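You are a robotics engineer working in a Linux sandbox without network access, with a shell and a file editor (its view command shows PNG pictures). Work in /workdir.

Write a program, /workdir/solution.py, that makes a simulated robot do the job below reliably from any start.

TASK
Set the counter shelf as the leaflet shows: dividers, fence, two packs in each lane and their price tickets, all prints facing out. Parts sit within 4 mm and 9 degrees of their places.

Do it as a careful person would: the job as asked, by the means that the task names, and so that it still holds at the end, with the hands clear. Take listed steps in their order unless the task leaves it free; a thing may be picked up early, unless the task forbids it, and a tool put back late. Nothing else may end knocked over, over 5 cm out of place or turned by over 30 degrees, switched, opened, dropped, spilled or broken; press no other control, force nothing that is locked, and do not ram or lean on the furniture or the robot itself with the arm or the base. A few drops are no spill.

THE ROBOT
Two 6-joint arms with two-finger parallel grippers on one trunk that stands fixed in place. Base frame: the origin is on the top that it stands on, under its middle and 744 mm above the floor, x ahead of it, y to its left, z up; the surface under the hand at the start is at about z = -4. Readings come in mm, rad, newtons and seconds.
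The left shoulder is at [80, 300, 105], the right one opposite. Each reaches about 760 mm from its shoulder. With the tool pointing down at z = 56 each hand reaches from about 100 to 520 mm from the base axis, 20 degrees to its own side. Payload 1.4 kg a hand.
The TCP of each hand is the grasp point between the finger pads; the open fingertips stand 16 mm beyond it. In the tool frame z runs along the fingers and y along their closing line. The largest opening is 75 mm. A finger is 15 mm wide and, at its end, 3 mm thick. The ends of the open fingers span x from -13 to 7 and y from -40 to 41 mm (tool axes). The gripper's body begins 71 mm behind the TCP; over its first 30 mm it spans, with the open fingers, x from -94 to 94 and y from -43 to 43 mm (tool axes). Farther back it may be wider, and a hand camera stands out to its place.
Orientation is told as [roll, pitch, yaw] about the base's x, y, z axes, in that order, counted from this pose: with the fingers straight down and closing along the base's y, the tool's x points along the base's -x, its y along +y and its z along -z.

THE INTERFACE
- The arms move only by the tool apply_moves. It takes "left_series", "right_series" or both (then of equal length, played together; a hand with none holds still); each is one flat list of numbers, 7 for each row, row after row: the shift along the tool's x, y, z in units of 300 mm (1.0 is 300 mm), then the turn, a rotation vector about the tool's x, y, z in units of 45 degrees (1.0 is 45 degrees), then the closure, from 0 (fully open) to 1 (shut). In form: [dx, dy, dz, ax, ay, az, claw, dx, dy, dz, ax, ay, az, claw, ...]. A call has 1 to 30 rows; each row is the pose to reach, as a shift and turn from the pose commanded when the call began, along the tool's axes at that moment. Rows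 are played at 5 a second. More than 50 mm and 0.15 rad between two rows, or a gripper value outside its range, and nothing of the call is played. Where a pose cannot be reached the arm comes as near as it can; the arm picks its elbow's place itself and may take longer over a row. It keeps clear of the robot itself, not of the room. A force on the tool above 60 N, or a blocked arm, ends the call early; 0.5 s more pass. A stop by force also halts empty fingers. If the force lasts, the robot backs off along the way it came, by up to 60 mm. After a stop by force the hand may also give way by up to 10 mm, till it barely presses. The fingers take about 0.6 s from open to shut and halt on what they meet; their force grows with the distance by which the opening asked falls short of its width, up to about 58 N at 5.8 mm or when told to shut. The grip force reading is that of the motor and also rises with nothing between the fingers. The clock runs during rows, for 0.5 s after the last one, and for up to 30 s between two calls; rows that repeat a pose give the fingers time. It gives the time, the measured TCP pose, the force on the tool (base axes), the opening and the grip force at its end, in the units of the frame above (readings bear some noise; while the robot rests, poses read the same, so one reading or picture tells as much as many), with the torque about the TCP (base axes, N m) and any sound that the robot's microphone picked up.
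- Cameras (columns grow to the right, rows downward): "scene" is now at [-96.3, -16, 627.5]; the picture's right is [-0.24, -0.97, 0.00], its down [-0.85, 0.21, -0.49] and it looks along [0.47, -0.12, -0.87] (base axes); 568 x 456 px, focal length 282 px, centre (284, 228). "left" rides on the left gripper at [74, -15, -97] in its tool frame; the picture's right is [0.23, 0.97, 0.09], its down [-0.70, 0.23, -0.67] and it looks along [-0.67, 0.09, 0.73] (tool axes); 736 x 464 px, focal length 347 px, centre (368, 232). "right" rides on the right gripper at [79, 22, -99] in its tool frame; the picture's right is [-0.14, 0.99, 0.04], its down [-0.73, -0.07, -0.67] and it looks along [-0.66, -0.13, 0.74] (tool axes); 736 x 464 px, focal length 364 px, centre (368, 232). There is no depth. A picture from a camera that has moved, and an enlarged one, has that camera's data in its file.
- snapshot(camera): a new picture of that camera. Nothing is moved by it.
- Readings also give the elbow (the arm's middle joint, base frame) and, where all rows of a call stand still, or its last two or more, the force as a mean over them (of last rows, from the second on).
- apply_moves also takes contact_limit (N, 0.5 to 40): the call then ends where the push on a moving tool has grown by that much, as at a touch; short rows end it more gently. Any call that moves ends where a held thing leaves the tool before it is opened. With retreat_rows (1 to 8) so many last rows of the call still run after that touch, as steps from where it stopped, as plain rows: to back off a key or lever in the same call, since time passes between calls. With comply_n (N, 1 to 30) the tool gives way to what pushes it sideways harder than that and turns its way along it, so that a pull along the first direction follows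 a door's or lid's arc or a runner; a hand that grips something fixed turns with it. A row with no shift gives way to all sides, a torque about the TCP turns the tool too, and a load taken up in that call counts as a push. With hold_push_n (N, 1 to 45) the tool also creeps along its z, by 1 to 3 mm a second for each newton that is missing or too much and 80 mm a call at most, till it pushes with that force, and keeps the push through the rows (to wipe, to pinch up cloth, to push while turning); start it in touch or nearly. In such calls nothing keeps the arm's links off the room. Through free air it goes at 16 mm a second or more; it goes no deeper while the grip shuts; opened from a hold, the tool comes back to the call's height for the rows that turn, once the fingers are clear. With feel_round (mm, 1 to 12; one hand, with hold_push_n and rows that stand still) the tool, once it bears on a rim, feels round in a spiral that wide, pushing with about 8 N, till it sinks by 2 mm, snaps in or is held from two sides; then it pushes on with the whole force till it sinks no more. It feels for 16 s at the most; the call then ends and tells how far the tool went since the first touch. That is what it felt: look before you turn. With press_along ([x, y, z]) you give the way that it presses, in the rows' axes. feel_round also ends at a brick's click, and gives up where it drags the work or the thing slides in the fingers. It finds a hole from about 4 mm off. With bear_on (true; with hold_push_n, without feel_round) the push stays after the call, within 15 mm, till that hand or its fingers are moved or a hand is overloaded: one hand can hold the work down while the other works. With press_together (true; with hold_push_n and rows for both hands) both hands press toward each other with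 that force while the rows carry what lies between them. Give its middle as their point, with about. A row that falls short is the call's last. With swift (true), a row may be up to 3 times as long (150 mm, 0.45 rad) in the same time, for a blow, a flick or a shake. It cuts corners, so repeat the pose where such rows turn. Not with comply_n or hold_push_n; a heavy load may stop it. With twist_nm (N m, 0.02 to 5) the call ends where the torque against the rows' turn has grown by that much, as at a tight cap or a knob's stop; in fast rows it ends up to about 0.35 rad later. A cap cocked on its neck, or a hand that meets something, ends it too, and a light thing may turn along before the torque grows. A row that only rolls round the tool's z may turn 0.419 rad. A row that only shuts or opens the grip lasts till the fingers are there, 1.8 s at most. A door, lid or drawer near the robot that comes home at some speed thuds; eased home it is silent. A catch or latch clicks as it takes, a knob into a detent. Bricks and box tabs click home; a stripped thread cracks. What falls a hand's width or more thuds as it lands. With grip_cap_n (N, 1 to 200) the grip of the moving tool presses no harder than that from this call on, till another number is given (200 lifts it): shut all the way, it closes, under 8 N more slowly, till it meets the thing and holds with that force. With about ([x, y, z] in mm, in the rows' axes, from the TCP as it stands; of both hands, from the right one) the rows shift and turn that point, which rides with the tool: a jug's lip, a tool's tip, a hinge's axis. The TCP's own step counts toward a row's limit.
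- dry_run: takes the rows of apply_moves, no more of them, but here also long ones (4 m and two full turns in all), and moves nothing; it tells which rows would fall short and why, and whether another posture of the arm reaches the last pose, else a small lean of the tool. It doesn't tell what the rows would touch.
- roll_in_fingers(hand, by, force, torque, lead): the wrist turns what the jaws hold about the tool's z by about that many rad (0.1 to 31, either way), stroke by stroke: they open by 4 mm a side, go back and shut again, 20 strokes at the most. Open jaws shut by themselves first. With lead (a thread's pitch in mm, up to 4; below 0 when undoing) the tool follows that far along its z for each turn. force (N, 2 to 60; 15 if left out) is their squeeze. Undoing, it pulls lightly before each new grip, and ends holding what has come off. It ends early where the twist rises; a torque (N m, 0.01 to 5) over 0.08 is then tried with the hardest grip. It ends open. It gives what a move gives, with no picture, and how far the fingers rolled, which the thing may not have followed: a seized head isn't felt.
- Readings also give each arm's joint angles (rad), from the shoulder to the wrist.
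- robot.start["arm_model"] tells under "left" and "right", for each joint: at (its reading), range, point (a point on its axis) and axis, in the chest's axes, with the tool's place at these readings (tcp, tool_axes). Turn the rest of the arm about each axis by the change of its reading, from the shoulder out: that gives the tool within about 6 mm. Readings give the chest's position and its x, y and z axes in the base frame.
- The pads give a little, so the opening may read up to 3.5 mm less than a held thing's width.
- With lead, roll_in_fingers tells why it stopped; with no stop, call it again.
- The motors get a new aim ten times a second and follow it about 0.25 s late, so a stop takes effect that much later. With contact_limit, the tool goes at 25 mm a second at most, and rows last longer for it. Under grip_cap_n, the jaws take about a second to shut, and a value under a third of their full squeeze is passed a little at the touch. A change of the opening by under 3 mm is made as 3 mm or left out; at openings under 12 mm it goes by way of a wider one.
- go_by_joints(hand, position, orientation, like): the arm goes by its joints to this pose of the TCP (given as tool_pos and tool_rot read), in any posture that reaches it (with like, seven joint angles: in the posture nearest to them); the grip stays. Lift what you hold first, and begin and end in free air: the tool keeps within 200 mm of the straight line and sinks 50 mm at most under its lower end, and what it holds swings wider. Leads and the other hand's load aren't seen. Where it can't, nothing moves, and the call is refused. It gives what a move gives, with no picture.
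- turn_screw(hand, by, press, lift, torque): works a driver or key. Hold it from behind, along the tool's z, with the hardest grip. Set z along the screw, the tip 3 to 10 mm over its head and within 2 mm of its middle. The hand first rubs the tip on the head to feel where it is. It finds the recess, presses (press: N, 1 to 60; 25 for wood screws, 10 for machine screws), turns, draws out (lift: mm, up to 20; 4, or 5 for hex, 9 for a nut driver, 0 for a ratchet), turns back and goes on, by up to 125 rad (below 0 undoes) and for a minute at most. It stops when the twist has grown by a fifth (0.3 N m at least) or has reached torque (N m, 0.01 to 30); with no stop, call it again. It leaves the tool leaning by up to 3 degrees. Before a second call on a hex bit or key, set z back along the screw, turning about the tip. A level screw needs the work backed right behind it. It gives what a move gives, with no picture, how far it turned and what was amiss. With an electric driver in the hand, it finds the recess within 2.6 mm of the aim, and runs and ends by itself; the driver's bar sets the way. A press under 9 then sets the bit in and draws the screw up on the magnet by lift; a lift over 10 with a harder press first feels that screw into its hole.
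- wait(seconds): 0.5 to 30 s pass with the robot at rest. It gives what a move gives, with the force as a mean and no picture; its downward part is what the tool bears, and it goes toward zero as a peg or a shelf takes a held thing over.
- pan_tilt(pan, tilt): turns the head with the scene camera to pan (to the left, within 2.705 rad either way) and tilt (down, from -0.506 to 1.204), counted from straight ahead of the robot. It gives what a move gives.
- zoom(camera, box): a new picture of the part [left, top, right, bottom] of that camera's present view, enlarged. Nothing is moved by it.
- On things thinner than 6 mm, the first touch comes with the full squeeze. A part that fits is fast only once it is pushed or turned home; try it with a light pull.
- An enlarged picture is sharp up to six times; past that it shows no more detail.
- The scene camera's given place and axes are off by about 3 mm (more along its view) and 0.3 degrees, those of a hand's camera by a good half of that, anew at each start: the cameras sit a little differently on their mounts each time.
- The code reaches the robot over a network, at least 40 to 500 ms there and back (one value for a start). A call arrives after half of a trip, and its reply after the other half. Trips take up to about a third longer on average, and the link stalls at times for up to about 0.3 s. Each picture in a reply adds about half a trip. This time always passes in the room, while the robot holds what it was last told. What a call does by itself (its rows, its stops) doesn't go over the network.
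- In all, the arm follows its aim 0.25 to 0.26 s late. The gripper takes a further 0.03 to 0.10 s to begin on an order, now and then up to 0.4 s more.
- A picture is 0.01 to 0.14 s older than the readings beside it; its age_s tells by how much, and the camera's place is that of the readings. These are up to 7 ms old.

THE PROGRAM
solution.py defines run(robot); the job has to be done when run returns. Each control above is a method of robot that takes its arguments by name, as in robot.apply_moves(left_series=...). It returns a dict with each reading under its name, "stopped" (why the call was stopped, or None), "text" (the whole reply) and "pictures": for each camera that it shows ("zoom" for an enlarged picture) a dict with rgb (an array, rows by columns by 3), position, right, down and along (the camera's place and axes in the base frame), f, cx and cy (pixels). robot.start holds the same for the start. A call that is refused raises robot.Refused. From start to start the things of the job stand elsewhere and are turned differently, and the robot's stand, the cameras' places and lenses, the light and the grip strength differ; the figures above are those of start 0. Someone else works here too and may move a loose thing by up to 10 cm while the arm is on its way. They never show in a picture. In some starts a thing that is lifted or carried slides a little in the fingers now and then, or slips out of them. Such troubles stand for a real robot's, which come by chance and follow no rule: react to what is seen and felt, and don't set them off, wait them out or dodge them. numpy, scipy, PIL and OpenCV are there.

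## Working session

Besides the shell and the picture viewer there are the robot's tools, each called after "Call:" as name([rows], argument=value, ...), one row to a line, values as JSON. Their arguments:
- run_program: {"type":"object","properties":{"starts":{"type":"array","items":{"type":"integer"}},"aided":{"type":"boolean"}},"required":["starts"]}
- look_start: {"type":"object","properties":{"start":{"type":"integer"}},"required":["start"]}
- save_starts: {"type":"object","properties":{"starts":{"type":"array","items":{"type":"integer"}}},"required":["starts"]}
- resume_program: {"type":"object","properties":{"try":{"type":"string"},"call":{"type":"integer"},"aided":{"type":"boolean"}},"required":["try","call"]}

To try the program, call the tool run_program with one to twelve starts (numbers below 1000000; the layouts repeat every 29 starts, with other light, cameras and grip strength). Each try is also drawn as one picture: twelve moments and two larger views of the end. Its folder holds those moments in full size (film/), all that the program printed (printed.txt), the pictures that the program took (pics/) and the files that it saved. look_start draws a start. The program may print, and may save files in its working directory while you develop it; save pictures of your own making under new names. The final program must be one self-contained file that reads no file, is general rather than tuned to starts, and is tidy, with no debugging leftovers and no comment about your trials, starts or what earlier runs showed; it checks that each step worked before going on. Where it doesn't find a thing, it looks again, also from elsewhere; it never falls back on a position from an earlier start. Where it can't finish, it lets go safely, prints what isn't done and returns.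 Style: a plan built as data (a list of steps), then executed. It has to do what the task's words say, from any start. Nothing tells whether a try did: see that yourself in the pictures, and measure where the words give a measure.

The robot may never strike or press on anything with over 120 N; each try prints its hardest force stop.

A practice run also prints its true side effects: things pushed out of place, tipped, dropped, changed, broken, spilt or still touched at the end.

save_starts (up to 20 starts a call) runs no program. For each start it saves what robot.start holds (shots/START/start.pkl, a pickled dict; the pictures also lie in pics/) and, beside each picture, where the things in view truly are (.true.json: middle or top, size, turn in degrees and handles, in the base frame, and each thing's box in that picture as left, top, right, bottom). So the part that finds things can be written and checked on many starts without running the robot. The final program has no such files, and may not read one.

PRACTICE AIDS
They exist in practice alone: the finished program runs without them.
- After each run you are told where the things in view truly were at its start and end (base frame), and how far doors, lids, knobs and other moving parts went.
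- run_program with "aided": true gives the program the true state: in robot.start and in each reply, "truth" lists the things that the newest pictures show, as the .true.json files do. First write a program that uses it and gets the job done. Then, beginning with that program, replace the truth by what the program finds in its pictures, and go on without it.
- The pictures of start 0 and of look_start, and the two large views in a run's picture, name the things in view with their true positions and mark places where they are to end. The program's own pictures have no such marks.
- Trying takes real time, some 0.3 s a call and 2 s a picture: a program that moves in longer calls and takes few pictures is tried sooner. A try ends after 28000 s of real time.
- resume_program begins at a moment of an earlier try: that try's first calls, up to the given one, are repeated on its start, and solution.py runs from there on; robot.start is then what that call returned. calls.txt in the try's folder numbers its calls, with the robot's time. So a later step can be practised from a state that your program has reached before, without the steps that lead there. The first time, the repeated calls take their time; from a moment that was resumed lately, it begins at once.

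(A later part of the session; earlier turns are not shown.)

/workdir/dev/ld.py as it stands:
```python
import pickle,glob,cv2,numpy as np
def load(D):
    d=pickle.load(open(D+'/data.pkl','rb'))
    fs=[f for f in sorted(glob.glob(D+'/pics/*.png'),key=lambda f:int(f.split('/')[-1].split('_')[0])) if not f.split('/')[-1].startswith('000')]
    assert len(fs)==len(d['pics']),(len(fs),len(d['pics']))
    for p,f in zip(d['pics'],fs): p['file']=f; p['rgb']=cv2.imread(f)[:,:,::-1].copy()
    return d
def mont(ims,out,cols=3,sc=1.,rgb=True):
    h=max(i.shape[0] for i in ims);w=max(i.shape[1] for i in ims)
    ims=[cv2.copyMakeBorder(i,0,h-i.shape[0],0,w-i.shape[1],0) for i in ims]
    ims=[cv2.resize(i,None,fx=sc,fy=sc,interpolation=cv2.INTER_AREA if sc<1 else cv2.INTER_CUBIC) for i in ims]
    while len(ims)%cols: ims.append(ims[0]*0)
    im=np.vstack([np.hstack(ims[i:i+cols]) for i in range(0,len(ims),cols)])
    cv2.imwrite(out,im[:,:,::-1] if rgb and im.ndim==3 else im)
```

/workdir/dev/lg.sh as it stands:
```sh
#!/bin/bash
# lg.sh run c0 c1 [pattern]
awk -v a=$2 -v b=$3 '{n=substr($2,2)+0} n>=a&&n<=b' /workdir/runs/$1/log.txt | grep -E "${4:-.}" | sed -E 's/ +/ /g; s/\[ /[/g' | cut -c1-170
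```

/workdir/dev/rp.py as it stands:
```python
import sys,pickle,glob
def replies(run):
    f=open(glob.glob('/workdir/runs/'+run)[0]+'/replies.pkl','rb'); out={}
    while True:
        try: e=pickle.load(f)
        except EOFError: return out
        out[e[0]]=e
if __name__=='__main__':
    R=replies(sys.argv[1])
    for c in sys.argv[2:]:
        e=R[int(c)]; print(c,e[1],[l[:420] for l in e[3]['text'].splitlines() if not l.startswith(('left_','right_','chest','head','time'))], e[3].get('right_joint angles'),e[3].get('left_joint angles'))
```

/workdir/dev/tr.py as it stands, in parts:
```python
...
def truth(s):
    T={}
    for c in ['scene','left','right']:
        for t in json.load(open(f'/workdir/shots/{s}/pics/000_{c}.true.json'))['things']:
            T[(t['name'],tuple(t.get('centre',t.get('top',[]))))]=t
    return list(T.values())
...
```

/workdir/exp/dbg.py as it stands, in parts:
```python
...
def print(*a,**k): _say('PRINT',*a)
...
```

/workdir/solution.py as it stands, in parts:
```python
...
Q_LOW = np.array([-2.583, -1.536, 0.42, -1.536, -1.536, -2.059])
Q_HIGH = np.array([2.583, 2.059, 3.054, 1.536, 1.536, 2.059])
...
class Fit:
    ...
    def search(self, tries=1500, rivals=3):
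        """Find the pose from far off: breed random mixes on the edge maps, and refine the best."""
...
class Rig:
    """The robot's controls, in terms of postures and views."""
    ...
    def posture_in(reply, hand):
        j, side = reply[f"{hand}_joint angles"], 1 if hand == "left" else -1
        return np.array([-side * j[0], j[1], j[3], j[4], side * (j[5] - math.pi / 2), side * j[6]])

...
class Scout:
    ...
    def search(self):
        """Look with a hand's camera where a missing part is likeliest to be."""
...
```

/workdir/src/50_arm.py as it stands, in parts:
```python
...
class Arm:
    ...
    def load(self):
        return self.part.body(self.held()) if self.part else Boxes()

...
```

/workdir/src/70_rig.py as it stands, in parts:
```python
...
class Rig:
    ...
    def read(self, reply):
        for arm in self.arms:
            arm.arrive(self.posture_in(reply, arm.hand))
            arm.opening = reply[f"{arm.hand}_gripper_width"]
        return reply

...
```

```bash
cd /workdir && dev/lg.sh 037_start52 545 575 "MOVE|open|SOUND|glide|hold|refit"; echo; dev/lg.sh 037_start52 965 990 "MOVE|open|SOUND|glide|hold|refit"; ls runs/037_start32/pics | awk -F_ '$1>=1362 && $1<=1392' | grep png | tr '\n' ' '; python - <<'E'
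import pickle
for run,cs in (('037_start32',(1368,1369,1370,1453,1454)),('037_start52',(556,557,558,978,979,980))):
    f=open(f'/workdir/runs/{run}/replies.pkl','rb')
    while True:
        try: c,n,k,r,p=pickle.load(f)
        except EOFError: break
        if c in cs and n=='apply_moves':
            h='left' if 'left_series' in k else 'right'
            print(run,c,n,{a:b for a,b in k.items() if 'series' not in a},len(k[h+'_series'])//7,r['time'],r[h+'_gripper_width'],r[h+'_grasp_force'],r[h+'_force'],[l for l in r['text'].splitlines() if not any(l.startswith(x) for x in('left_','right_','chest','head','time'))])
E
```

```text
 701 c547 open 69.3 69.2 0.0
 701 c548 refit orange pack True #103 s0.88/109 [-0.3 0.3 -0.6 0. 0. 0.5] front 1.7 False ERR [-0.1 -2.3 -1. ] t0
 705 c549 glide 5 off [0.6 0.4 1.9] trim [0.2 -0.4 0.3]
 705 c550 refit orange pack True #104 s0.78/126 [0.6 -0.1 0.7 0. 0. -0.1] front 3.1 False ERR [0. -1.7 -0.3] t0
 710 c551 glide 8 off [-0.4 -0.6 -5.7] trim [0. -0.5 0.2]
 710 c552 refit orange pack True #105 s0.85/166 [0.2 -0.2 0. 0. 0. -0. ] front 6.3 False ERR [0.3 -1.6 -0.3] t0
 713 c553 glide 2 off [-0.1 1.2 3.7] trim [0.1 -0.3 0.9]
 713 c554 refit orange pack True #106 s0.82/157 [-0.4 0.7 0.1 0. 0. -0. ] front 10.3 False ERR [-0.5 -1.9 -0.2] t0
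 717 c555 glide 1 off [0.8 -0.9 -1.7] trim [0.2 -0.8 0.5]
 717 c556 refit orange pack True #107 s0.81/165 [0.2 -0.6 0.3 0. 0. 0.2] front 14.3 False ERR [0.1 -1.8 0.1] t0
 717 c557 SOUND heard: crack
 720 c557 open 0 47.1 9.5
 724 c558 glide 6 off [-0.6 -0.6 0.3] trim [-0.1 -0.5 1.2]
 730 c565 hold pack [-0.7 -0.1 -2. 0. -0.2 -0. ] foot [16.9 -18.6 83.8 0.6 0. -0.1] ERR [0.7 -0.3 0.7] t1 F [-0.2, 1.0, 1.8]
 737 c566 glide 11 off [-0.6 -0.8 -0.2] trim [0.1 -0.3 1.2]
 737 c568 hold pack [-0.7 -0.5 -2. 0.2 -0.2 -0. ] foot [1.8 -1. 52.2 -0.3 -0.2 0.1] ERR [1.2 0.2 0.8] t0 F [3.5, 1.7, -0.2]
 742 c569 glide 4 off [0.3 -0.2 -0.1] trim [0.3 -0.1 1.2]
 745 c570 glide 4 off [0.2 -0.2 1. ] trim [0.3 -0.1 1.2]
 749 c571 glide 5 off [-0.5 -0.3 0.3] trim [0.3 -0.1 1.2]
 753 c572 glide 5 off [-0.8 0.1 -0.8] trim [0.3 -0.1 1.2]
 756 c573 glide 4 off [-0.1 -0.1 -0.1] trim [0.3 -0.1 1.2]
 756 c575 hold pack [-0.8 -0.5 -1.9 0.2 -0.2 -0. ] foot [0. -0. 1.6 -0.3 -0.1 -0.1] ERR [0.5 0.9 -0.5] t0 F [-0.1, -0.4, -0.8]

 1456 c968 refit blue pack True #232 s0.88/383 [0.5 0.5 0. -0. 0. -0.3] front 0.9 False ERR [-0.4 0.4 -0.8] t0
 1456 c968 refit red ticket True #233 s0.83/99 [0.1 -0.2 0. -0. -0. 0. ] front 1.3 False ERR [1.6 0.7 0.1] t0
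 1456 c968 refit yellow ticket True #234 s0.91/99 [0. -0.3 0.1 -0. -0. -0.2] front 1.4 False ERR [1. 0.8 -0.1] t0
 1456 c968 refit blue ticket True #235 s0.88/104 [-0. -0.1 0.1 -0. 0. -0. ] front 1.3 False ERR [1.2 0.8 0. ] t0
 1456 c968 MOVE red pack ('left', 'shelf', 1.9, [541.0, 238.0], [297.0, -5.0], 'z', [0.0, 0.34, -0.94], 'y', [-1.0, 0.0, 0.0])
 1478 c973 open 69.3 69.5 0.0
 1478 c974 refit red pack True #237 s0.94/141 [0.1 0.2 0.1 -0. 0. 0. ] front 1.3 False ERR [-0.4 -2.9 -0.8] t0
 1482 c975 glide 5 off [1. 1.1 -0.9] trim [0.8 -0.3 0.3]
 1482 c976 refit red pack True #238 s0.87/133 [0.3 0.4 0.1 -0. -0. 0.1] front 3.6 False ERR [-0.7 -2.6 -0.7] t0
 1487 c977 glide 6 off [0.2 0.3 -1.9] trim [0.5 -0.7 0.4]
 1487 c978 refit red pack True #239 s0.86/89 [-0.4 -0.2 -0.2 -0. -0. 0. ] front 6.5 False ERR [-0.6 -3. -0.9] t0
 1487 c979 SOUND heard: crack
 1490 c979 open 0 47.5 9.2
 1494 c980 glide 6 off [0.8 1. 3.4] trim [0.4 -0.8 1.2]
 1500 c987 hold pack [-3.1 -0.6 2. 0.1 0.6 -0.1] foot [0.4 -8.5 65.4 -0.4 -0.9 -0.1] ERR [1.4 3.5 -2.9] t1 F [2.6, -3.2, 0.9]
 1506 c988 glide 4 off [-1.4 -1.4 0.5] trim [0.2 -1.1 0.7]
 1506 c990 hold pack [-3.9 -0.7 1.6 0.3 -2.8 -0.1] foot [2.3 3. 54.6 3.2 -0.2 -0.4] ERR [1. 6. -2.] t1 F [0.8, -1.9, 1.4]
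1362_zoom.png 1363_scene.png 1365_zoom.png 1366_right.png 1368_right.png 1370_right.png 1372_right.png 1376_zoom.png 1378_zoom.png 1379_right.png 1380_zoom.png 1381_right.png 1383_zoom.png 1384_right.png 1386_zoom.png 1387_right.png 037_start32 1369 apply_moves {'grip_cap_n': 14} 3 1287.3 35.3 9.6 [1.4, 0.2, 1.8] ["right joints allow a turn about the tool's z of: [2.793, -1.396]", 'heard: crack']
037_start32 1370 apply_moves {} 15 1290.9 35.3 9.5 [-7.5, -3.5, -2.7] ["right joints allow a turn about the tool's z of: [2.793, -1.396]"]
037_start32 1453 apply_moves {'grip_cap_n': 14} 3 1378.5 50.0 9.3 [-1.9, -2.2, 0.0] ["right joints allow a turn about the tool's z of: [2.967, -1.222]"]
037_start32 1454 apply_moves {} 15 1382.1 48.5 9.0 [-1.9, -4.4, -3.6] ["right joints allow a turn about the tool's z of: [2.967, -1.222]", 'heard: crack']
037_start52 557 apply_moves {'grip_cap_n': 14} 3 719.8 47.1 9.5 [-2.0, -2.7, -0.3] ["right joints allow a turn about the tool's z of: [1.92, -2.269]", 'heard: crack']
037_start52 558 apply_moves {} 15 723.5 47.1 9.0 [-2.1, -2.1, -1.1] ["right joints allow a turn about the tool's z of: [1.92, -2.269]"]
037_start52 979 apply_moves {'grip_cap_n': 14} 3 1489.7 47.5 9.2 [0.4, 0.0, 1.4] ["left joints allow a turn about the tool's z of: [1.222, -2.967]", 'heard: crack']
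037_start52 980 apply_moves {} 15 1493.6 47.5 8.9 [5.7, -0.6, 1.2] ["left joints allow a turn about the tool's z of: [1.222, -2.967]"]
```

```bash
cd /workdir && grep -l "crack" runs/*/log.txt; cat dev/m.py; python - <<'E'
import glob,re,collections
import numpy as np
for run in sorted(glob.glob('/workdir/runs/03[127]_*')):
    L=[l.split() for l in open(run+'/log.txt') if '  open 0 ' in l]
    f=[(float(l[4]),float(l[5])) for l in L]
    print(run[14:], 'packs',[x[1] for x in f if x[0]>20][:14],'thin',[x[1] for x in f if x[0]<20][:5])
E
```

```text
runs/037_start32/log.txt
runs/037_start52/log.txt
import sys,glob; sys.path.insert(0,'/workdir/dev')
from ld import *
D=glob.glob('/workdir/runs/'+sys.argv[1])[0]; cols=int(sys.argv[2]); sc=float(sys.argv[3]); fs=[]
for n in sys.argv[4:]:
    if '_start' in n: D=glob.glob('/workdir/runs/'+n)[0]
    else: fs+=sorted(glob.glob(f'{D}/f{int(n):03d}*.jpg' if n.isdigit() else f'{D}/{n}'))
ims=[cv2.imread(f) for f in fs]
for i,f in zip(ims,fs): cv2.putText(i,f.split('start')[-1],(4,18),0,.6,(0,0,255),2)
mont(ims,'/workdir/v/a.png',cols,sc,False)
031_start0 packs [12.8, 14.9, 16.6, 12.5, 13.4, 11.9, 17.3, 16.5, 12.1, 10.0] thin [37.7, 35.2, 35.2, 57.9, 30.3]
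031_start14 packs [13.6, 14.7, 14.0, 12.6, 14.0, 14.0, 13.2, 12.8, 16.3, 14.6, 13.2, 14.3] thin [32.9, 33.0, 33.0, 53.9, 33.6]
031_start4 packs [12.3, 13.7, 13.7, 9.2, 11.7, 13.7, 18.4, 10.6, 11.3, 15.0] thin [34.9, 35.2, 34.4, 44.3, 29.4]
031_start7 packs [14.0, 13.6, 15.2, 13.9, 15.8, 13.2, 13.7, 15.7, 14.6, 13.9, 14.5] thin [34.2, 34.0, 32.8, 50.9, 33.3]
032_start29 packs [10.5, 11.6, 11.6, 11.7, 13.3, 9.2, 11.4, 17.8, 8.3, 15.9] thin [36.2, 35.7, 35.7, 57.8, 30.1]
032_start30 packs [11.6, 17.8, 11.2, 14.3, 14.4, 13.7, 10.5, 14.6, 12.4, 12.6, 14.4] thin [36.8, 37.4, 36.7, 60.1, 30.9]
032_start35 packs [13.1, 13.2, 14.6, 14.5, 10.1, 12.6, 16.6, 10.5, 12.7, 8.9] thin [34.1, 35.0, 35.1, 34.3, 56.5]
032_start37 packs [15.2, 14.5, 13.6, 10.5, 13.0, 9.4, 14.2, 13.4, 16.6, 14.5, 12.9, 13.9] thin [32.3, 32.3, 32.2, 32.4, 53.5]
032_start40 packs [10.4, 9.8, 12.2, 9.9, 10.0, 11.7, 12.5, 11.7, 11.9, 14.2, 10.1, 12.7, 11.1] thin [30.1, 30.9, 30.4, 50.0, 30.6]
032_start41 packs [10.7, 10.3, 16.7, 11.0, 12.7, 12.4, 16.5, 12.7, 12.1, 11.4, 12.4] thin [36.8, 35.8, 36.3, 59.5, 34.8]
032_start42 packs [14.7, 15.3, 15.4, 13.3, 14.7, 15.3, 15.2, 14.7] thin [36.0, 35.7, 36.2, 58.7, 30.1]
032_start44 packs [11.1, 14.6, 11.6, 11.2, 13.4, 12.5, 11.6, 14.9, 11.0, 12.3, 14.3, 13.7] thin [30.7, 31.1, 30.9, 50.7, 30.4]
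032_start46 packs [12.0, 15.0, 12.3, 14.8, 11.6, 14.8, 10.1, 9.8, 14.8, 11.4] thin [32.3, 32.5, 31.9, 52.9, 32.6]
032_start47 packs [12.3, 11.1, 15.6, 14.5, 11.6, 12.6, 10.3, 15.3, 15.4, 13.7, 10.5, 12.7, 11.4] thin [34.0, 33.8, 33.4, 54.8, 28.7]
032_start48 packs [11.7, 17.4, 13.0, 9.7, 16.9, 13.0, 12.5, 10.2, 14.7, 13.1, 10.7, 13.8, 12.7] thin [35.5, 35.8, 54.3, 33.6, 30.0]
032_start53 packs [10.2, 15.8, 9.2, 11.2, 10.4, 14.0, 15.5, 10.6, 13.2, 13.3] thin [32.0, 32.7, 32.0, 48.5, 31.7]
037_start31 packs [13.7, 17.9, 11.1, 14.4, 12.1, 12.4, 15.9, 18.0, 14.0, 12.8, 10.6, 11.8, 14.2] thin [36.2, 36.0, 37.3, 58.7, 30.2]
037_start32 packs [9.2, 15.2, 9.7, 13.1, 10.2, 10.1, 10.1, 10.1, 9.2, 10.0, 9.6, 9.3, 15.4, 15.5] thin [30.9, 31.7, 31.4, 31.6, 51.0]
037_start38 packs [9.5, 15.3, 10.0, 14.3, 12.5, 15.7, 11.7, 13.5] thin [36.3, 35.8, 35.5, 58.1, 30.3]
037_start39 packs [12.3, 15.7, 13.1, 13.1, 15.1, 13.0, 14.6, 12.8, 14.1, 14.4] thin [32.5, 32.0, 32.7, 53.3, 32.8]
037_start45 packs [13.8, 14.1, 12.3, 14.1, 14.3, 10.9, 13.8, 13.9, 12.9, 12.8, 11.9] thin [33.8, 34.4, 33.5, 55.3, 28.9]
037_start49 packs [8.5, 12.1, 8.4, 13.2, 9.1, 13.6, 9.5, 8.2, 13.8] thin [31.7, 31.6, 31.6, 50.9, 31.1]
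037_start50 packs [11.6, 11.0, 14.5, 10.5, 13.1, 13.1, 13.7, 10.6, 10.6, 15.1, 10.8, 11.9, 14.4, 12.6] thin [31.3, 31.6, 30.7, 51.3, 32.6]
037_start51 packs [10.3, 9.6, 14.5, 10.3, 12.4, 11.9, 12.1, 9.7, 10.3, 10.4, 16.0, 15.6, 8.3, 12.2] thin [33.8, 34.1, 33.6, 34.0, 55.1]
037_start52 packs [9.1, 17.8, 16.0, 9.5, 12.3, 9.3, 9.5, 9.7, 9.6, 9.9, 8.8, 9.2, 13.4, 16.2] thin [35.3, 34.6, 35.3, 58.6, 29.8]
037_start54 packs [8.7, 16.3, 16.7, 13.3, 12.0, 12.9, 12.8, 11.6, 14.5, 16.4, 12.0, 11.8, 12.5, 8.7] thin [33.9, 34.7, 34.6, 55.2, 28.0]
037_start55 packs [13.8, 17.1, 13.3, 13.6, 11.8, 12.6, 17.6, 13.9, 15.1] thin [30.7, 35.0, 35.3, 35.6, 34.9]
037_start56 packs [12.8, 17.2, 12.0, 15.2, 9.1, 14.8, 11.1, 14.5, 13.7] thin [34.1, 36.5, 36.6, 36.5, 59.3]
```

```bash
cd /workdir && cat > dev/grips.py <<'E'
import glob,re,sys,json,pickle
import numpy as np
for run in sorted(sum((glob.glob('/workdir/runs/'+a) for a in sys.argv[1:]),[])):
    t=json.loads(open(run+'/truth.txt').readline().split(' ',1)[1]); t=t['things'] if isinstance(t,dict) else t
    size=[x['size'] for x in t if x['name'] in('tape pack','crayon box','chalk box','glue stick pack')][0]
    R={}
    f=open(run+'/replies.pkl','rb')
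    while True:
        try: c,n,k,r,p=pickle.load(f)
        except EOFError: break
        if n=='apply_moves':
            h='left' if 'left_series' in k else 'right'; R[c]=(r[h+'_gripper_width'],r[h+'_grasp_force'],'crack' in r['text'].split('heard')[-1] and 'heard' in r['text'],k[h+'_series'][-1],h[0])
    out=[]; col='?'
    for l in open(run+'/log.txt'):
        w=l.split()
        if len(w)>3 and w[2]=='MOVE': col=w[3][0] if w[4]=='pack' else None; 
        if '  open 0 ' in l and col and float(w[4])>20:
            c=int(w[1][1:]); o=float(w[4]); W=size[0] if o>42 else size[1]
            held=[]
            for k in sorted(R):
                if k>=c:
                    if R[k][3]<1 or R[k][0]<20: break
                    held.append(R[k])
            out.append(f"{col}{'W' if o>42 else 'n'}{R[c][4]} {W-o:.1f}/{float(w[5]):.0f}>{W-min(x[0] for x in held):.1f}/{np.mean([x[1] for x in held]):.0f}"+'!'*any(x[2] for x in held))
    print(run[14:],size[:2],' '.join(out))
E
python dev/grips.py '037_*' '032_start4[01]'
```

```text
032_start40 [54.0, 39.0] rWr 1.4/10>1.4/10 bnr -0.2/10>-0.2/10 bWr 0.4/12>0.4/12 onr 0.6/10>0.6/10 oWr 1.2/10>1.2/10 yWr 0.8/12>0.8/11 rnr 0.8/12>0.8/13 rWr 1.6/12>1.6/12 bWl 0.4/12>0.4/12 bWr 0.4/14>0.4/14 oWr 1.2/10>1.2/10 ynr 0.2/13>0.2/13 yWr 0.8/11>0.8/11
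032_start41 [49.0, 36.0] rWl 0.8/11>0.8/11 rWl 0.8/10>0.8/10 bWr 0.0/17>0.0/16 oWr 0.8/11>0.8/11 yWr 0.6/13>0.6/13 rnr 1.0/12>1.0/13 bnr 0.2/16>0.2/17 bWr 0.0/13>0.0/13 oWl 0.8/12>0.8/12 oWr 0.8/11>0.8/11 yWl 0.6/12>0.6/13
037_start31 [49.0, 36.0] rWr 1.3/14>1.3/13 bWr 0.2/18>0.2/18 oWr 1.1/11>1.1/11 yWr 0.9/14>0.9/15 rWl 1.1/12>1.1/12 rWr 1.1/12>1.1/12 bnl 0.5/16>0.5/16 bWr 0.2/18>0.4/18 onr 1.2/14>1.2/14 oWr 1.1/13>1.1/13 yWl 0.7/11>0.7/10 yWr 0.9/12>14.8/9 yWr 0.9/14>0.9/14
037_start32 [54.0, 40.0] rWl 1.6/9>1.6/9 bWr 0.0/15>0.0/16 oWr 1.4/10>1.4/9 yWr 1.2/13>1.2/13 oWr 2.3/10>2.3/10 oWr 2.3/10>2.3/10 oWr 2.1/10>2.1/10 oWr 2.1/10>2.1/10 oWr 2.7/9>2.7/9 oWr 3.3/10>3.3/11 rnr 4.7/10>4.7/9! rWr 4.0/9>5.5/9! bnr 0.7/15>0.7/16 bWr 0.0/16>0.0/15 onr 1.6/9>1.6/10 oWr 1.4/9>1.4/9 yWr 1.0/13>1.0/12 rWr 5.7/11>5.9/10 rWr 6.9/8>6.9/8
037_start38 [52.0, 38.0] rWl 0.6/10>0.6/9 bWl -0.1/15>-0.1/16 oWl 0.6/10>0.6/10 yWr 0.2/14>0.2/14 rWr 0.9/12>0.9/12 bWl -0.1/16>-0.1/16 oWr 0.6/12>0.6/11 yWl 0.2/14>0.2/14
037_start39 [50.0, 36.0] rWl 1.0/12>1.0/12 bWl 0.4/16>0.4/16 onr 0.4/13>0.4/13 oWr 1.0/13>1.0/13 yWr 0.7/15>0.7/15 rWl 1.0/13>1.0/13 bWr 0.4/15>0.4/15 oWl 1.0/13>1.0/13 oWr 1.0/14>1.0/14 yWr 0.7/14>0.7/14
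037_start45 [48.0, 35.0] rWl 0.6/14>0.6/13 bWl 0.0/14>0.0/14 oWr 0.5/12>0.5/12 yWr 0.5/14>0.5/14 yWl 0.5/14>0.5/15 rWr 0.5/11>0.5/11 bWr 0.0/14>0.0/14 bWl -0.1/14>-0.1/14 oWl 0.5/13>0.5/12 oWr 0.5/13>0.5/12 yWl 0.2/12>0.2/12
037_start49 [52.0, 38.0] rWr 2.9/8>2.9/9 bWr 0.5/12>0.5/13 oWr 1.7/8>1.7/9 yWl 1.3/13>1.3/13 rWl 2.9/9>2.9/9 bWr 0.5/14>0.5/13 oWr 2.9/10>2.9/9 yWr 0.9/8>0.9/9 yWl 1.3/14>1.3/14
037_start50 [51.0, 37.0] rnr 0.8/12>0.8/12 rWr 1.4/11>1.4/11 bWr 0.6/14>0.6/15 oWr 1.2/10>1.2/10 yWr 1.0/13>15.4/10 ynr 0.4/13>0.4/13 yWr 1.0/14>1.0/14 rWl 1.4/11>1.4/11 rWr 1.2/11>1.2/10 bWl 0.6/15>0.6/15 oWl 1.2/11>1.2/11 oWr 1.4/12>1.4/12 ynr 0.4/14>0.4/14 yWr 0.8/13>0.8/13
037_start51 [50.0, 36.0] rnl 0.8/10>0.8/10 rWl 1.7/10>1.7/10 bWl 0.6/14>0.6/15 onl 0.6/10>0.8/10 oWl 1.9/12>1.9/12 yWl 1.2/12>1.2/12 oWl 1.7/12>1.7/12 oWl 1.6/10>1.6/10 rnl 0.8/10>0.8/10 rWl 1.7/10>1.7/10 bWr 0.6/16>0.6/16 bWl 0.6/16>0.6/16 oWl 1.6/8>1.6/9 yWr 1.2/12>21.1/9 ynr 0.5/14>0.5/13 yWr 1.2/12>1.2/12
037_start52 [52.0, 38.0] rWr 3.0/9>3.0/9 bnr 0.0/18>0.0/17 bWr -0.1/16>-0.1/16 oWr 4.9/10>4.9/9! yWr 1.1/12>1.1/12 oWr 5.6/9>5.6/9 rWr 3.4/10>3.4/9 rWl 4.1/10>4.1/10 oWr 6.0/10>6.0/10 oWr 6.8/10>6.8/10 oWr 6.4/9>6.4/9 rWl 4.5/9>4.5/9! bnr 0.0/13>0.0/14 bWr -0.1/16>-0.1/17 oWr 7.2/10>7.2/10 oWr 7.2/10>7.2/10 oWl 2.2/10>2.2/10 oWr 2.6/10>2.6/10 ynr 0.8/13>0.8/13 yWr 1.1/13>1.1/12 oWr 7.2/10>7.2/10 oWr 7.2/10>7.2/10 bWr -0.1/17>-0.1/16 bWr -0.1/16>-0.1/16
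037_start54 [54.0, 39.0] rWr 1.0/9>1.0/9 bWl 0.4/16>0.4/17 bWr 0.4/17>0.4/17 onr 0.5/13>0.6/13 oWr 1.2/12>1.2/12 yWl 0.8/13>0.8/13 rnr 0.6/13>0.6/13 rWl 1.4/12>1.4/11 bnr -0.1/14>-0.1/15 bWr 0.4/16>0.4/17 onr 0.6/12>0.6/12 oWr 1.2/12>1.2/12 yWl 0.8/12>0.8/13 yWr 0.6/9>0.6/9
037_start55 [55.0, 40.0] rWl 1.1/14>1.1/14 bWr 0.4/17>0.4/17 onr 0.5/13>0.5/14 oWr 1.1/14>1.1/13 yWl 0.8/12>0.8/12 rWr 1.1/13>1.1/13 bWl 0.4/18>0.4/17 oWr 1.1/14>1.1/14 yWr 0.8/15>0.8/15
037_start56 [55.0, 40.0] rWl 1.7/13>1.7/13 bWl 0.2/17>0.2/17 oWr 1.4/12>1.4/12 yWl 1.0/15>1.0/15 rWl 1.4/9>1.4/9 bWl 0.2/15>0.2/15 oWr 1.4/11>1.4/11 ynr 0.8/14>0.8/14 yWr 1.0/14>1.0/14
```

```bash
cd /workdir && python dev/m.py 037_start32 3 0.7 245 246 247 248 2>&1 | tail -1; grep -h '"tape pack"' runs/037_start32/truth.txt | awk 'NR==1' | python -c "
import sys,json
t=json.loads(sys.stdin.read().split(' ',1)[1]); t=t['things'] if isinstance(t,dict) else t
print([x for x in t if x['name']=='tape pack'][0])"; grep -h '^1393 ' runs/037_start32/truth.txt | python -c "
import sys,json
t=json.loads(sys.stdin.read().split(' ',1)[1]); t=t['things'] if isinstance(t,dict) else t
print([x for x in t if x['name']=='tape pack'])"
```

```text
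{'name': 'tape pack', 'centre': [439.0, -139.0, 32.0], 'size': [54.0, 40.0, 81.0], 'yaw': 68.0, 'tilt': 0, 'foot_top_z': [-8.0, 73.0]}
[{'name': 'tape pack', 'centre': [140.0, 48.0, 32.0], 'size': [54.0, 40.0, 81.0], 'yaw': 31.0, 'tilt': 0, 'foot_top_z': [-8.0, 73.0]}, {'name': 'tape pack', 'centre': [351.0, -174.0, 49.0], 'size': [54.0, 40.0, 81.0], 'yaw': -99.0, 'tilt': 0, 'foot_top_z': [8.0, 89.0]}]
```

View /workdir/v/a.png

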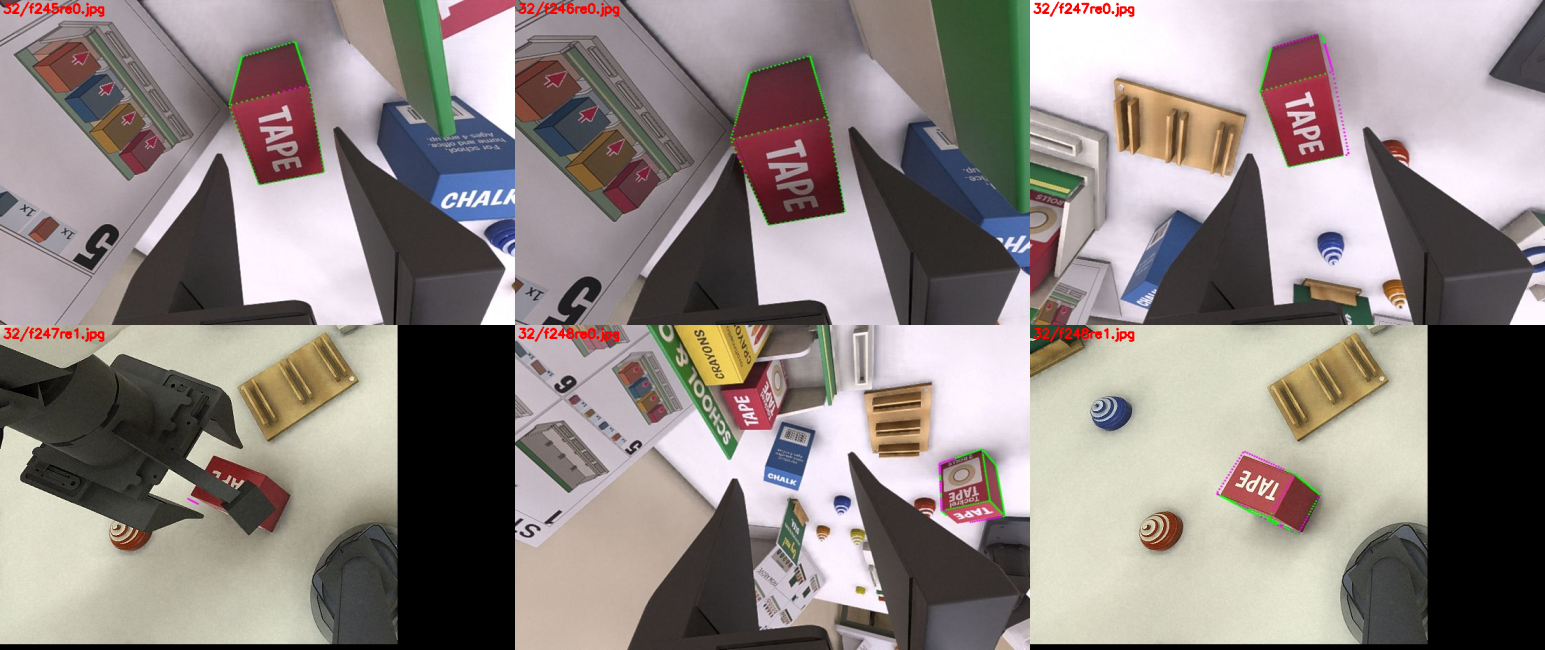

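```bash
cd /workdir && dev/lg.sh 037_start56 1075 1175 "MOVE|open|PRINT|hold|STEP" | cut -c1-150; echo; dev/lg.sh 037_start39 1425 1475 "MOVE|open|PRINT|hold|STEP|glide" | cut -c1-150; echo;  dev/lg.sh 037_start52 1180 1715 "MOVE|PRINT|STEP|HUNT" | cut -c1-150 | head -20; for s in 31 32 38 39 45 49 50 51 52 54 55 56; do echo -n "$s: "; grep -E "MOVE" runs/037_start$s/log.txt | awk '{printf "%s%s ", substr($3,1,1), ($4=="pack"?"p":$4=="ticket"?"t":"")}' | cut -c1-150; echo; done
```

```text
 1345 c1075 hold ticket [1.6 0.5 2.6 -0. -2.6 0.2] foot [-4.8 0.3 24.3 1.3 4.9 -0.1] ERR [-0.4 -0.9 0.5] t5 F [2.3, 5.0, 1.8]
 1350 c1078 hold ticket [1.6 0.5 2.6 -0. -2.7 0.2] foot [-6.4 0.3 16.2 0.9 3.6 0.1] ERR [-0.4 -0.4 -0.6] t4 F [-3.5, -8.6, -3.1]
 1355 c1081 hold ticket [1.6 0.5 2.6 -0. -2.9 0.2] foot [-6.4 0.3 22.8 1.1 5. 0.3] ERR [0. -0.5 0. ] t6 F [-0.4, -1.6, -0.8]
 1359 c1084 hold ticket [1.7 0.5 2.6 -0. -3. 0.2] foot [-4.6 0.1 17.1 1. 4.3 0.1] ERR [-0.5 0. 1.2] t5 F [1.7, 4.7, 0.7]
 1363 c1087 hold ticket [1.8 0.5 2.5 -0. -3.1 0.2] foot [-4.8 0.7 23.9 1.1 4.7 -0.1] ERR [-0.4 -0.4 0.1] t5 F [3.2, 5.8, 1.8]
 1368 c1090 hold ticket [1.8 0.5 2.5 -0. -3.2 0.2] foot [-4.3 0.3 19.9 1. 4.2 -0.1] ERR [-0.2 0.1 0.1] t5 F [-0.8, -1.6, -1.1]
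 1373 c1093 hold ticket [1.8 0.5 2.5 -0. -3.3 0.2] foot [-5.5 0.2 13.8 1.2 4.7 -0. ] ERR [-0.1 -0.7 0.9] t6 F [2.6, 8.3, 1.3]
 1377 c1096 hold ticket [1.8 0.5 2.5 -0. -3.5 0.2] foot [-3.4 -0.6 16.1 1. 3.9 0.1] ERR [0.6 -0.7 1.2] t5 F [3.9, 8.9, 2.0]
 1382 c1099 hold ticket [1.8 0.5 2.5 -0. -3.7 0.2] foot [-5.5 0. 22.2 1.1 4.7 -0.2] ERR [-0.1 -1. 0.4] t6 F [-0.2, -0.5, -0.2]
 1386 c1102 hold ticket [1.8 0.5 2.5 -0. -3.8 0.2] foot [-5.4 -2. 23.8 1.2 4.8 0. ] ERR [0.4 0.1 0. ] t6 F [-2.7, -6.9, -3.0]
 1390 c1105 hold ticket [1.8 0.5 2.4 -0. -4. 0.2] foot [-3.8 -2.6 16.7 1.3 5.5 0.2] ERR [0.3 -0.9 -0.1] t6 F [3.1, 8.5, 1.9]
 1395 c1108 hold ticket [1.9 0.5 2.4 -0. -4.2 0.2] foot [-5.8 -0.5 15.6 1.4 5. 0.1] ERR [0.4 -0.4 -0.3] t6 F [-3.7, -7.6, -2.6]
 1400 c1111 hold ticket [1.8 0.5 2.3 -0. -4.2 0.2] foot [-4.8 0.7 23.9 1.2 4.8 -0.1] ERR [-0.3 -0.5 -0.9] t6 F [-4.1, -9.6, -2.7]
 1404 c1114 hold ticket [1.9 0.5 2.3 -0. -4.3 0.2] foot [-3.5 0.3 22.2 1.2 4.7 -0.1] ERR [-0.2 -0.1 0.4] t6 F [-3.2, -7.2, -3.2]
 1409 c1117 hold ticket [1.9 0.5 2.3 -0. -4.4 0.2] foot [-0.6 -1.4 15.1 0.8 3.7 0. ] ERR [0.2 -1. 1.2] t4 F [-3.0, -6.3, -3.1]
 1413 c1120 hold ticket [2. 0.5 2.3 -0. -4.5 0.2] foot [-1.7 -0.7 16.8 1.3 5.4 -0. ] ERR [-0.4 -0.5 0.9] t6 F [-2.3, -6.9, -2.8]
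 1422 c1124 hold ticket [2. 0.5 2.3 -0. -4.6 0.2] foot [-5.1 0.2 10.5 1.4 5.5 -0. ] ERR [0.6 -0.8 0.5] t7 F [-0.2, -2.1, 0.2]
 1426 c1127 hold ticket [2.1 0.5 2.3 -0. -4.8 0.2] foot [-3. -0.7 16.9 1.2 5.2 -0.1] ERR [0.2 -0. 1.1] t7 F [2.5, 3.7, 1.0]
 1435 c1131 hold ticket [1.9 0.4 2.4 0. -6.6 0.3] foot [-10.2 0.5 8.6 1.2 6.8 -0.1] ERR [-0.2 0.2 0.6] t8 F [-4.1, -8.3, -2.9]
 1435 c1131 PRINT Setback: the yellow ticket doesn't go into its place.
 1448 c1167 hold ticket [-0. -0. -0.1 0. -0.2 0. ] foot [7.8 -1.8 22.4 -0.4 -1. -0.2] ERR [1.3 -0.3 -0.2] t1 F [1.1, 7.0, 1.8]
 1453 c1170 hold ticket [0. -0. -0.1 0. -0.3 0. ] foot [6.6 -2.1 14.9 0. -0.4 -0.2] ERR [1.1 0.2 0.2] t0 F [1.0, 1.9, 0.1]
 1457 c1173 hold ticket [0. -0. -0.1 0. -0.5 0. ] foot [1.4 -0.6 15.7 0.1 -0. -0.2] ERR [1.9 0.8 -0. ] t0 F [-0.3, -1.3, -1.2]

 899 c1444 MOVE orange pack ('left', 'relay', 6.1, [150.0, 239.0], [144.0, -16.0], 'z', [0.0, 0.0, -1.0], 'y', [-1.0, 0.0, 0.0])
 929 c1449 open 67.2 67.0 0.0
 931 c1451 glide 5 off [0.2 1.6 2. ] trim [0.9 0.2 0.3]
 932 c1453 glide 8 off [0.7 2.7 28.6] trim [0.8 -0.6 -0.4]
 932 c1453 PRINT Setback: the left arm: it fell short.
 938 c1454 glide 14 off [0.9 -0.8 -2.7] trim [0.8 -0.6 -0.4]

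 2059 c1238 MOVE orange pack ('right', 'shelf', 0.4, [128.0, 65.0], [322.0, -206.0], 'z', [0.0, 0.34, -0.94], 'y', [-1.0, 0.0, 0.0])
 2176 c1282 STEP pack orange True
 2176 c1284 MOVE yellow pack ('right', 'relay', 3.8, [-1.0, -164.0], [384.0, -512.0], 'z', [-0.47, 0.0, -0.88], 'y', [0.0, -1.0, 0.0])
 2246 c1317 MOVE yellow pack ('right', 'shelf', 0.3, [382.0, -512.0], [305.0, -72.0], 'z', [0.0, 0.34, -0.94], 'y', [-1.0, 0.0, 0.0])
 2325 c1355 STEP pack yellow True
 2348 c1363 MOVE red ticket ('right', 'shelf', 0.6, [216.0, -368.0], [239.0, -12.0], 'z', [0.0, 0.0, -1.0], 'y', [0.0, -1.0, 0.0])
 2403 c1392 STEP ticket red True
 2403 c1394 MOVE yellow ticket ('right', 'shelf', 1.2, [208.0, -292.0], [247.0, -79.0], 'z', [0.0, 0.0, -1.0], 'y', [0.0, -1.0, 0.0])
 2453 c1423 STEP ticket yellow True
 2453 c1571 MOVE blue ticket ('right', 'shelf', 1.7, [176.0, -284.0], [255.0, -146.0], 'z', [-0.17, 0.0, -0.98], 'y', [0.0, -1.0, 0.0])
 2541 c1600 STEP ticket blue True
 2541 c1666 MOVE orange ticket ('right', 'shelf', 1.6, [190.0, -354.0], [263.0, -213.0], 'z', [0.0, 0.0, -1.0], 'y', [0.0, 1.0, 0.0])
 2610 c1695 STEP ticket orange True
 2631 c1703 MOVE blue pack None
 2631 c1703 PRINT Setback: no way is found to bring the blue pack to its place.
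 2631 c1705 MOVE blue pack None
 2631 c1705 PRINT Setback: no way is found to bring the blue pack to its place.
 2631 c1707 MOVE blue pack None
 2631 c1707 PRINT Setback: no way is found to bring the blue pack to its place.
 2631 c1709 MOVE blue pack None
31: M M M M M M M M M M M M M M M M M M M M M M 

32: M M M M M M M M M M M M M M M M M M M M M M M M M M M M M M M M M 

38: M M M M M M M M M M M M M M M M M 

39: M M M M M M M M M M M M M M M M M M M M M 

45: M M M M M M M M M M M M M M M M M M M M 

49: M M M M M M M M M M M M M M M M M M M 

50: M M M M M M M M M M M M M M M M M M M M M M M M M 

51: M M M M M M M M M M M M M M M M M M M M M M M M M M M M 

52: M M M M M M M M M M M M M M M M M M M M M M M M M M M M M M M M M M M M M M M M M M M M 

54: M M M M M M M M M M M M M M M M M M M M M M M M 

55: M M M M M M M M M M M M M M M M M M M M M 

56: M M M M M M M M M M M M M M M M M M M M 
```

```bash
cd /workdir && dev/lg.sh 037_start56 990 1080 "MOVE|open|PRINT|hold|STEP|glide" | cut -c1-150 | tail -42; dev/lg.sh 037_start56 1131 1230 "MOVE|open|PRINT|hold|STEP" | cut -c1-150; python - <<'E'
import pickle,sys
sys.path.insert(0,'/workdir')
import numpy as np
import solution as S
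f=open('/workdir/runs/037_start56/replies.pkl','rb')
while True:
    try: c,n,k,r,p=pickle.load(f)
    except EOFError: break
    if n=='apply_moves' and (1070<c<1085 or 1160<c<1175):
        h='left' if 'left_series' in k else 'right'
        print(c,h,S.Rig.posture_in(r,h).round(3).tolist(),[l[:200] for l in r['text'].splitlines() if not any(l.startswith(x) for x in('left_','right_','chest','head','time','left joints','right joints'))])
print(S.Q_LOW.tolist(),S.Q_HIGH.tolist())
E
```

```text
 1225 c1001 glide 5 off [1.6 -0.2 2.5] trim [-0.6 0.5 0.3]
 1229 c1003 glide 6 off [-0.1 2. -1.8] trim [-1.3 0.5 0.1]
 1231 c1005 open 0 3.3 31.0
 1235 c1006 glide 6 off [-0.8 -1.1 -0.1] trim [-1.3 -0.6 0.4]
 1241 c1013 hold ticket [-1.6 -0. -1.6 -0. -0.4 0. ] foot [0.5 0.2 44.2 0.1 -0. 0.1] ERR [-0.5 -0.8 -0.4] t0 F [0.1, 1.1, -1.2]
 1247 c1014 glide 7 off [-0.6 -0.2 -0.6] trim [-1.1 -0.3 0.4]
 1247 c1016 hold ticket [-1.5 -0. -1.6 0. -0.3 0. ] foot [0.8 -0.4 16.4 -0. 0.1 -0.1] ERR [-0.3 -0.4 -0.4] t0 F [1.6, -1.2, 0.2]
 1251 c1017 glide 4 off [0.1 -0.7 -0.3] trim [-0.9 -0.2 0.5]
 1254 c1018 glide 4 off [-0. -1.3 1.3] trim [-0.9 -0.2 0.5]
 1254 c1020 hold ticket [-1.5 -0.1 -1.6 0. -0.2 0. ] foot [0.6 0.4 0.4 0.1 -0.1 0.1] ERR [-0.4 -0.7 -0.6] t1 F [0.2, 0.3, 1.8]
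 1257 c1021 open 14.8 14.4 0.2
 1262 c1022 glide 12 off [-1.4 -0.1 -0.9] trim [-0.9 -0.2 0.3]
 1262 c1024 STEP ticket red True
 1267 c1028 MOVE yellow ticket ('right', 'shelf', 2.2, [214.0, -168.0], [261.0, 142.0], 'z', [-0.17, 0.0, -0.98], 'y', [0.0, -1.0, 0.0])
 1282 c1033 open 21.9 22.2 0.0
 1286 c1035 glide 5 off [-0.3 -0.8 -0.3] trim [0.2 -1.1 0.3]
 1290 c1037 glide 5 off [0.6 -0.3 -0.2] trim [0.3 -0.8 0.4]
 1292 c1039 open 0 3.3 30.3
 1296 c1040 glide 6 off [-0.8 -0.7 -0.7] trim [0.1 -0.8 0.4]
 1301 c1047 hold ticket [1. 0.3 3.3 0. -1.6 0.1] foot [-2.2 2.6 40.9 0.4 4.1 0.1] ERR [-0.7 0.2 -0.8] t4 F [-2.8, -7.4, -2.9]
 1307 c1048 glide 7 off [0.9 2.4 4.9] trim [0.3 -0.6 0.6]
 1307 c1050 hold ticket [1.3 0.4 3.1 -0. -1.7 0.1] foot [-2.9 0.2 21.5 0.5 2.4 0. ] ERR [-0.3 -0. 0.7] t2 F [-2.5, -6.8, -1.7]
 1311 c1051 glide 2 off [0.5 2.3 6.4] trim [0.1 -2. -0.2]
 1311 c1053 hold ticket [1.4 0.4 2.9 -0. -1.8 0.1] foot [-3.4 0.7 23.5 0.8 2.9 0. ] ERR [-0.6 -0.5 -0.3] t3 F [-3.3, -9.1, -3.6]
 1315 c1054 glide 2 off [2.3 5. 9.8] trim [-0.1 -3.4 -1. ]
 1315 c1056 hold ticket [1.4 0.4 2.8 -0. -2. 0.1] foot [-7.4 1.1 26.5 1. 4. -0.1] ERR [-0.1 -0.4 0.7] t4 F [-4.4, -8.4, -1.8]
 1320 c1057 glide 3 off [2.8 2.7 4.8] trim [-1.4 -5. -1. ]
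 1320 c1059 hold ticket [1.4 0.4 2.8 -0. -2. 0.1] foot [-5.3 1. 21.7 1.1 4.6 -0.2] ERR [0.1 0. -0.1] t4 F [-1.7, -5.0, -2.1]
 1324 c1060 glide 6 off [0.2 3.3 4.6] trim [-3.1 -5. -1. ]
 1328 c1061 glide 6 off [0.9 5.6 10.5] trim [-3.1 -5. -1. ]
 1328 c1063 hold ticket [1.5 0.4 2.7 -0. -2.1 0.1] foot [-7.3 0.8 9.3 0.5 2.6 0.1] ERR [-0.4 -0.6 0.4] t3 F [-3.0, -6.8, -1.7]
 1332 c1064 glide 3 off [1.5 2.9 5.9] trim [-3.1 -5. -1. ]
 1332 c1066 hold ticket [1.5 0.5 2.7 -0. -2.2 0.2] foot [-4.7 0.4 22.4 1. 4.7 -0. ] ERR [-0.3 -0.7 0.5] t6 F [4.0, 8.0, 3.5]
 1337 c1067 glide 4 off [-1.7 1.6 -1.4] trim [-3.9 -5. -1. ]
 1337 c1069 hold ticket [1.6 0.5 2.7 -0. -2.4 0.2] foot [-1.8 -1.2 15.4 0.8 3.7 -0.1] ERR [0. -0.6 0.6] t4 F [1.8, 3.0, 0.5]
 1341 c1070 glide 3 off [1.4 1.5 3.4] trim [-3. -5. -0.9]
 1341 c1072 hold ticket [1.5 0.5 2.7 -0. -2.5 0.2] foot [-3.3 0.4 20.1 1. 4.4 0. ] ERR [-0.1 0.1 0.3] t5 F [2.2, 6.7, 1.6]
 1345 c1073 glide 3 off [-0.3 3.7 7.1] trim [-3.7 -5. -1. ]
 1345 c1075 hold ticket [1.6 0.5 2.6 -0. -2.6 0.2] foot [-4.8 0.3 24.3 1.3 4.9 -0.1] ERR [-0.4 -0.9 0.5] t5 F [2.3, 5.0, 1.8]
 1350 c1076 glide 7 off [0.4 4.8 7.6] trim [-3.6 -5. -1. ]
 1350 c1078 hold ticket [1.6 0.5 2.6 -0. -2.7 0.2] foot [-6.4 0.3 16.2 0.9 3.6 0.1] ERR [-0.4 -0.4 -0.6] t4 F [-3.5, -8.6, -3.1]
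 1355 c1079 glide 3 off [-0. 4.8 6.1] trim [-3.6 -5. -1. ]
 1435 c1131 hold ticket [1.9 0.4 2.4 0. -6.6 0.3] foot [-10.2 0.5 8.6 1.2 6.8 -0.1] ERR [-0.2 0.2 0.6] t8 F [-4.1, -8.3, -2.9]
 1435 c1131 PRINT Setback: the yellow ticket doesn't go into its place.
 1448 c1167 hold ticket [-0. -0. -0.1 0. -0.2 0. ] foot [7.8 -1.8 22.4 -0.4 -1. -0.2] ERR [1.3 -0.3 -0.2] t1 F [1.1, 7.0, 1.8]
 1453 c1170 hold ticket [0. -0. -0.1 0. -0.3 0. ] foot [6.6 -2.1 14.9 0. -0.4 -0.2] ERR [1.1 0.2 0.2] t0 F [1.0, 1.9, 0.1]
 1457 c1173 hold ticket [0. -0. -0.1 0. -0.5 0. ] foot [1.4 -0.6 15.7 0.1 -0. -0.2] ERR [1.9 0.8 -0. ] t0 F [-0.3, -1.3, -1.2]
 1475 c1179 open 21.9 22.2 0.2
 1480 c1191 MOVE yellow ticket ('left', 'shelf', 1.2, [127.0, 0.0], [261.0, 142.0], 'z', [0.0, 0.0, -1.0], 'y', [0.0, 1.0, 0.0])
 1498 c1196 open 21.9 21.5 0.1
 1508 c1202 open 0 3.3 32.7
 1515 c1210 hold ticket [1.4 -0. -0.7 0. -0. -0. ] foot [0.3 0. 39.6 -0.1 0.2 0.2] ERR [0.1 -0.3 -1. ] t0 F [1.7, -2.1, 1.1]
 1521 c1213 hold ticket [1.5 -0. -1. 0. -0.1 -0. ] foot [0.9 0.6 16.5 -0. 0. -0.1] ERR [-0.4 0.1 -0.3] t0 F [0.0, -1.0, 0.2]
 1528 c1217 hold ticket [1.5 -0.1 -1. 0. -0. -0. ] foot [-0.2 0.4 -0.1 0.1 0.2 0. ] ERR [-0.4 -0. -1.1] t0 F [-1.3, -0.1, 0.9]
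 1531 c1218 open 20.2 20.4 0.0
 1536 c1221 STEP ticket yellow True
 1536 c1223 MOVE blue ticket ('left', 'shelf', 0.7, [259.0, -108.0], [249.0, 72.0], 'z', [0.17, 0.0, -0.98], 'y', [0.0, 1.0, 0.0])
 1544 c1227 open 11.9 12.2 0.0
1073 right [1.175, 0.927, 0.625, 1.321, 0.014, 0.253] []
1076 right [1.176, 0.997, 0.527, 1.375, 0.016, 0.255] []
1079 right [1.175, 0.948, 0.593, 1.337, 0.018, 0.26] []
1082 right [1.175, 0.956, 0.6, 1.335, 0.016, 0.257] []
1163 right [1.393, 0.262, 1.763, 1.03, 0.005, 0.218] []
1168 right [1.398, 0.262, 1.792, 0.991, -0.0, 0.215] []
1171 right [1.396, 0.276, 1.77, 0.995, -0.0, 0.216] []
1174 right [1.398, 0.29, 1.789, 0.963, 0.002, 0.216] []
[-2.583, -1.536, 0.42, -1.536, -1.536, -2.059] [2.583, 2.059, 3.054, 1.536, 1.536, 2.059]
```

```bash
cd /workdir && python - <<'E'
import pickle,sys,glob,re
sys.path.insert(0,'/workdir')
import numpy as np
import solution as S
rows=[]
for run in glob.glob('/workdir/runs/03[27]_*'):
    Q={}
    f=open(run+'/replies.pkl','rb')
    while True:
        try: c,n,k,r,p=pickle.load(f)
        except EOFError: break
        if n=='apply_moves':
            h='left' if 'left_series' in k else 'right'; Q[c]=S.Rig.posture_in(r,h)
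    for l in open(run+'/log.txt'):
        m=re.search(r'c(\d+) +glide \d+ off \[(.*?)\]',l)
        if m and int(m[1]) in Q: rows.append([*Q[int(m[1])],*map(float,m[2].split())])
R=np.array(rows)
for a,b in zip([.4,.6,.7,.8,.9,1,1.2,1.5,2,2.3],[.6,.7,.8,.9,1,1.2,1.5,2,2.3,3.1]):
    s=R[(R[:,2]>=a)&(R[:,2]<b)]
    if len(s): print(a,b,len(s),'xy med %.1f p90 %.1f'%tuple(np.percentile(np.hypot(s[:,6],s[:,7]),[50,90])),'z med %.1f p90 %.1f'%tuple(np.percentile(np.abs(s[:,8]),[50,90])))
E
python dev/rp.py 037_start39 1451 1453 | cut -c1-400; sed -n 1,200p src/10_kin.py | grep -n -E "Q_LOW|Q_HIGH|FOREARM"
```

```text
0.4 0.6 120 xy med 1.4 p90 4.1 z med 3.4 p90 8.6
0.6 0.7 109 xy med 1.3 p90 3.1 z med 2.6 p90 6.5
0.7 0.8 104 xy med 1.1 p90 3.2 z med 2.1 p90 5.0
0.8 0.9 148 xy med 1.2 p90 3.2 z med 1.5 p90 4.0
0.9 1 162 xy med 1.2 p90 3.6 z med 1.2 p90 3.6
1 1.2 370 xy med 1.0 p90 2.9 z med 1.2 p90 3.1
1.2 1.5 1152 xy med 0.9 p90 2.0 z med 0.8 p90 3.1
1.5 2 2129 xy med 0.8 p90 1.6 z med 0.7 p90 2.4
2 2.3 903 xy med 0.8 p90 1.7 z med 0.5 p90 1.5
2.3 3.1 430 xy med 0.8 p90 1.7 z med 0.5 p90 1.9
1451 apply_moves ["left hand out of reach, approached as far as the arm can: row 6 (row 6: the arm would meet the robot's body; short by 3.0 mm and 0.017 rad)", "left joints allow a turn about the tool's z of: [0.0, -1.396]"] [-0.012, -0.592, 0.0, 1.501, -0.187, 1.574, 0.002] [0.787, -0.579, 0.0, 2.347, 1.435, 1.564, -1.328]
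1453 apply_moves ["left hand out of reach, approached as far as the arm can: row 2 (row 2: the arm would meet the robot's body; short by 9.0 mm and 0.035 rad)", "left joints allow a turn about the tool's z of: [0.0, -1.396]"] [-0.012, -0.592, 0.0, 1.501, -0.187, 1.574, 0.002] [0.784, -0.578, 0.0, 2.353, 1.428, 1.567, -1.326]
11:SHOULDER_OUT, UPPER_ARM, FOREARM, FOREARM_BEND, WRIST_LINK = 20.0, 264.03, 252.24, 0.2402, 74.0
13:Q_LOW = np.array([-2.583, -1.536, 0.42, -1.536, -1.536, -2.059])
14:Q_HIGH = np.array([2.583, 2.059, 3.054, 1.536, 1.536, 2.059])
96:    wrist = elbow + link(FOREARM, q[1] + q[2] - FOREARM_BEND)
126:    cosine = (out * out + up * up - UPPER_ARM ** 2 - FOREARM ** 2) / (2 * UPPER_ARM * FOREARM)
130:    shoulder = math.atan2(out, up) - math.atan2(FOREARM * math.sin(bend), UPPER_ARM + FOREARM * cosine)
131:    elbow = bend + FOREARM_BEND
133:    return q if np.all(q >= Q_LOW + margin) and np.all(q <= Q_HIGH - margin) else None
```

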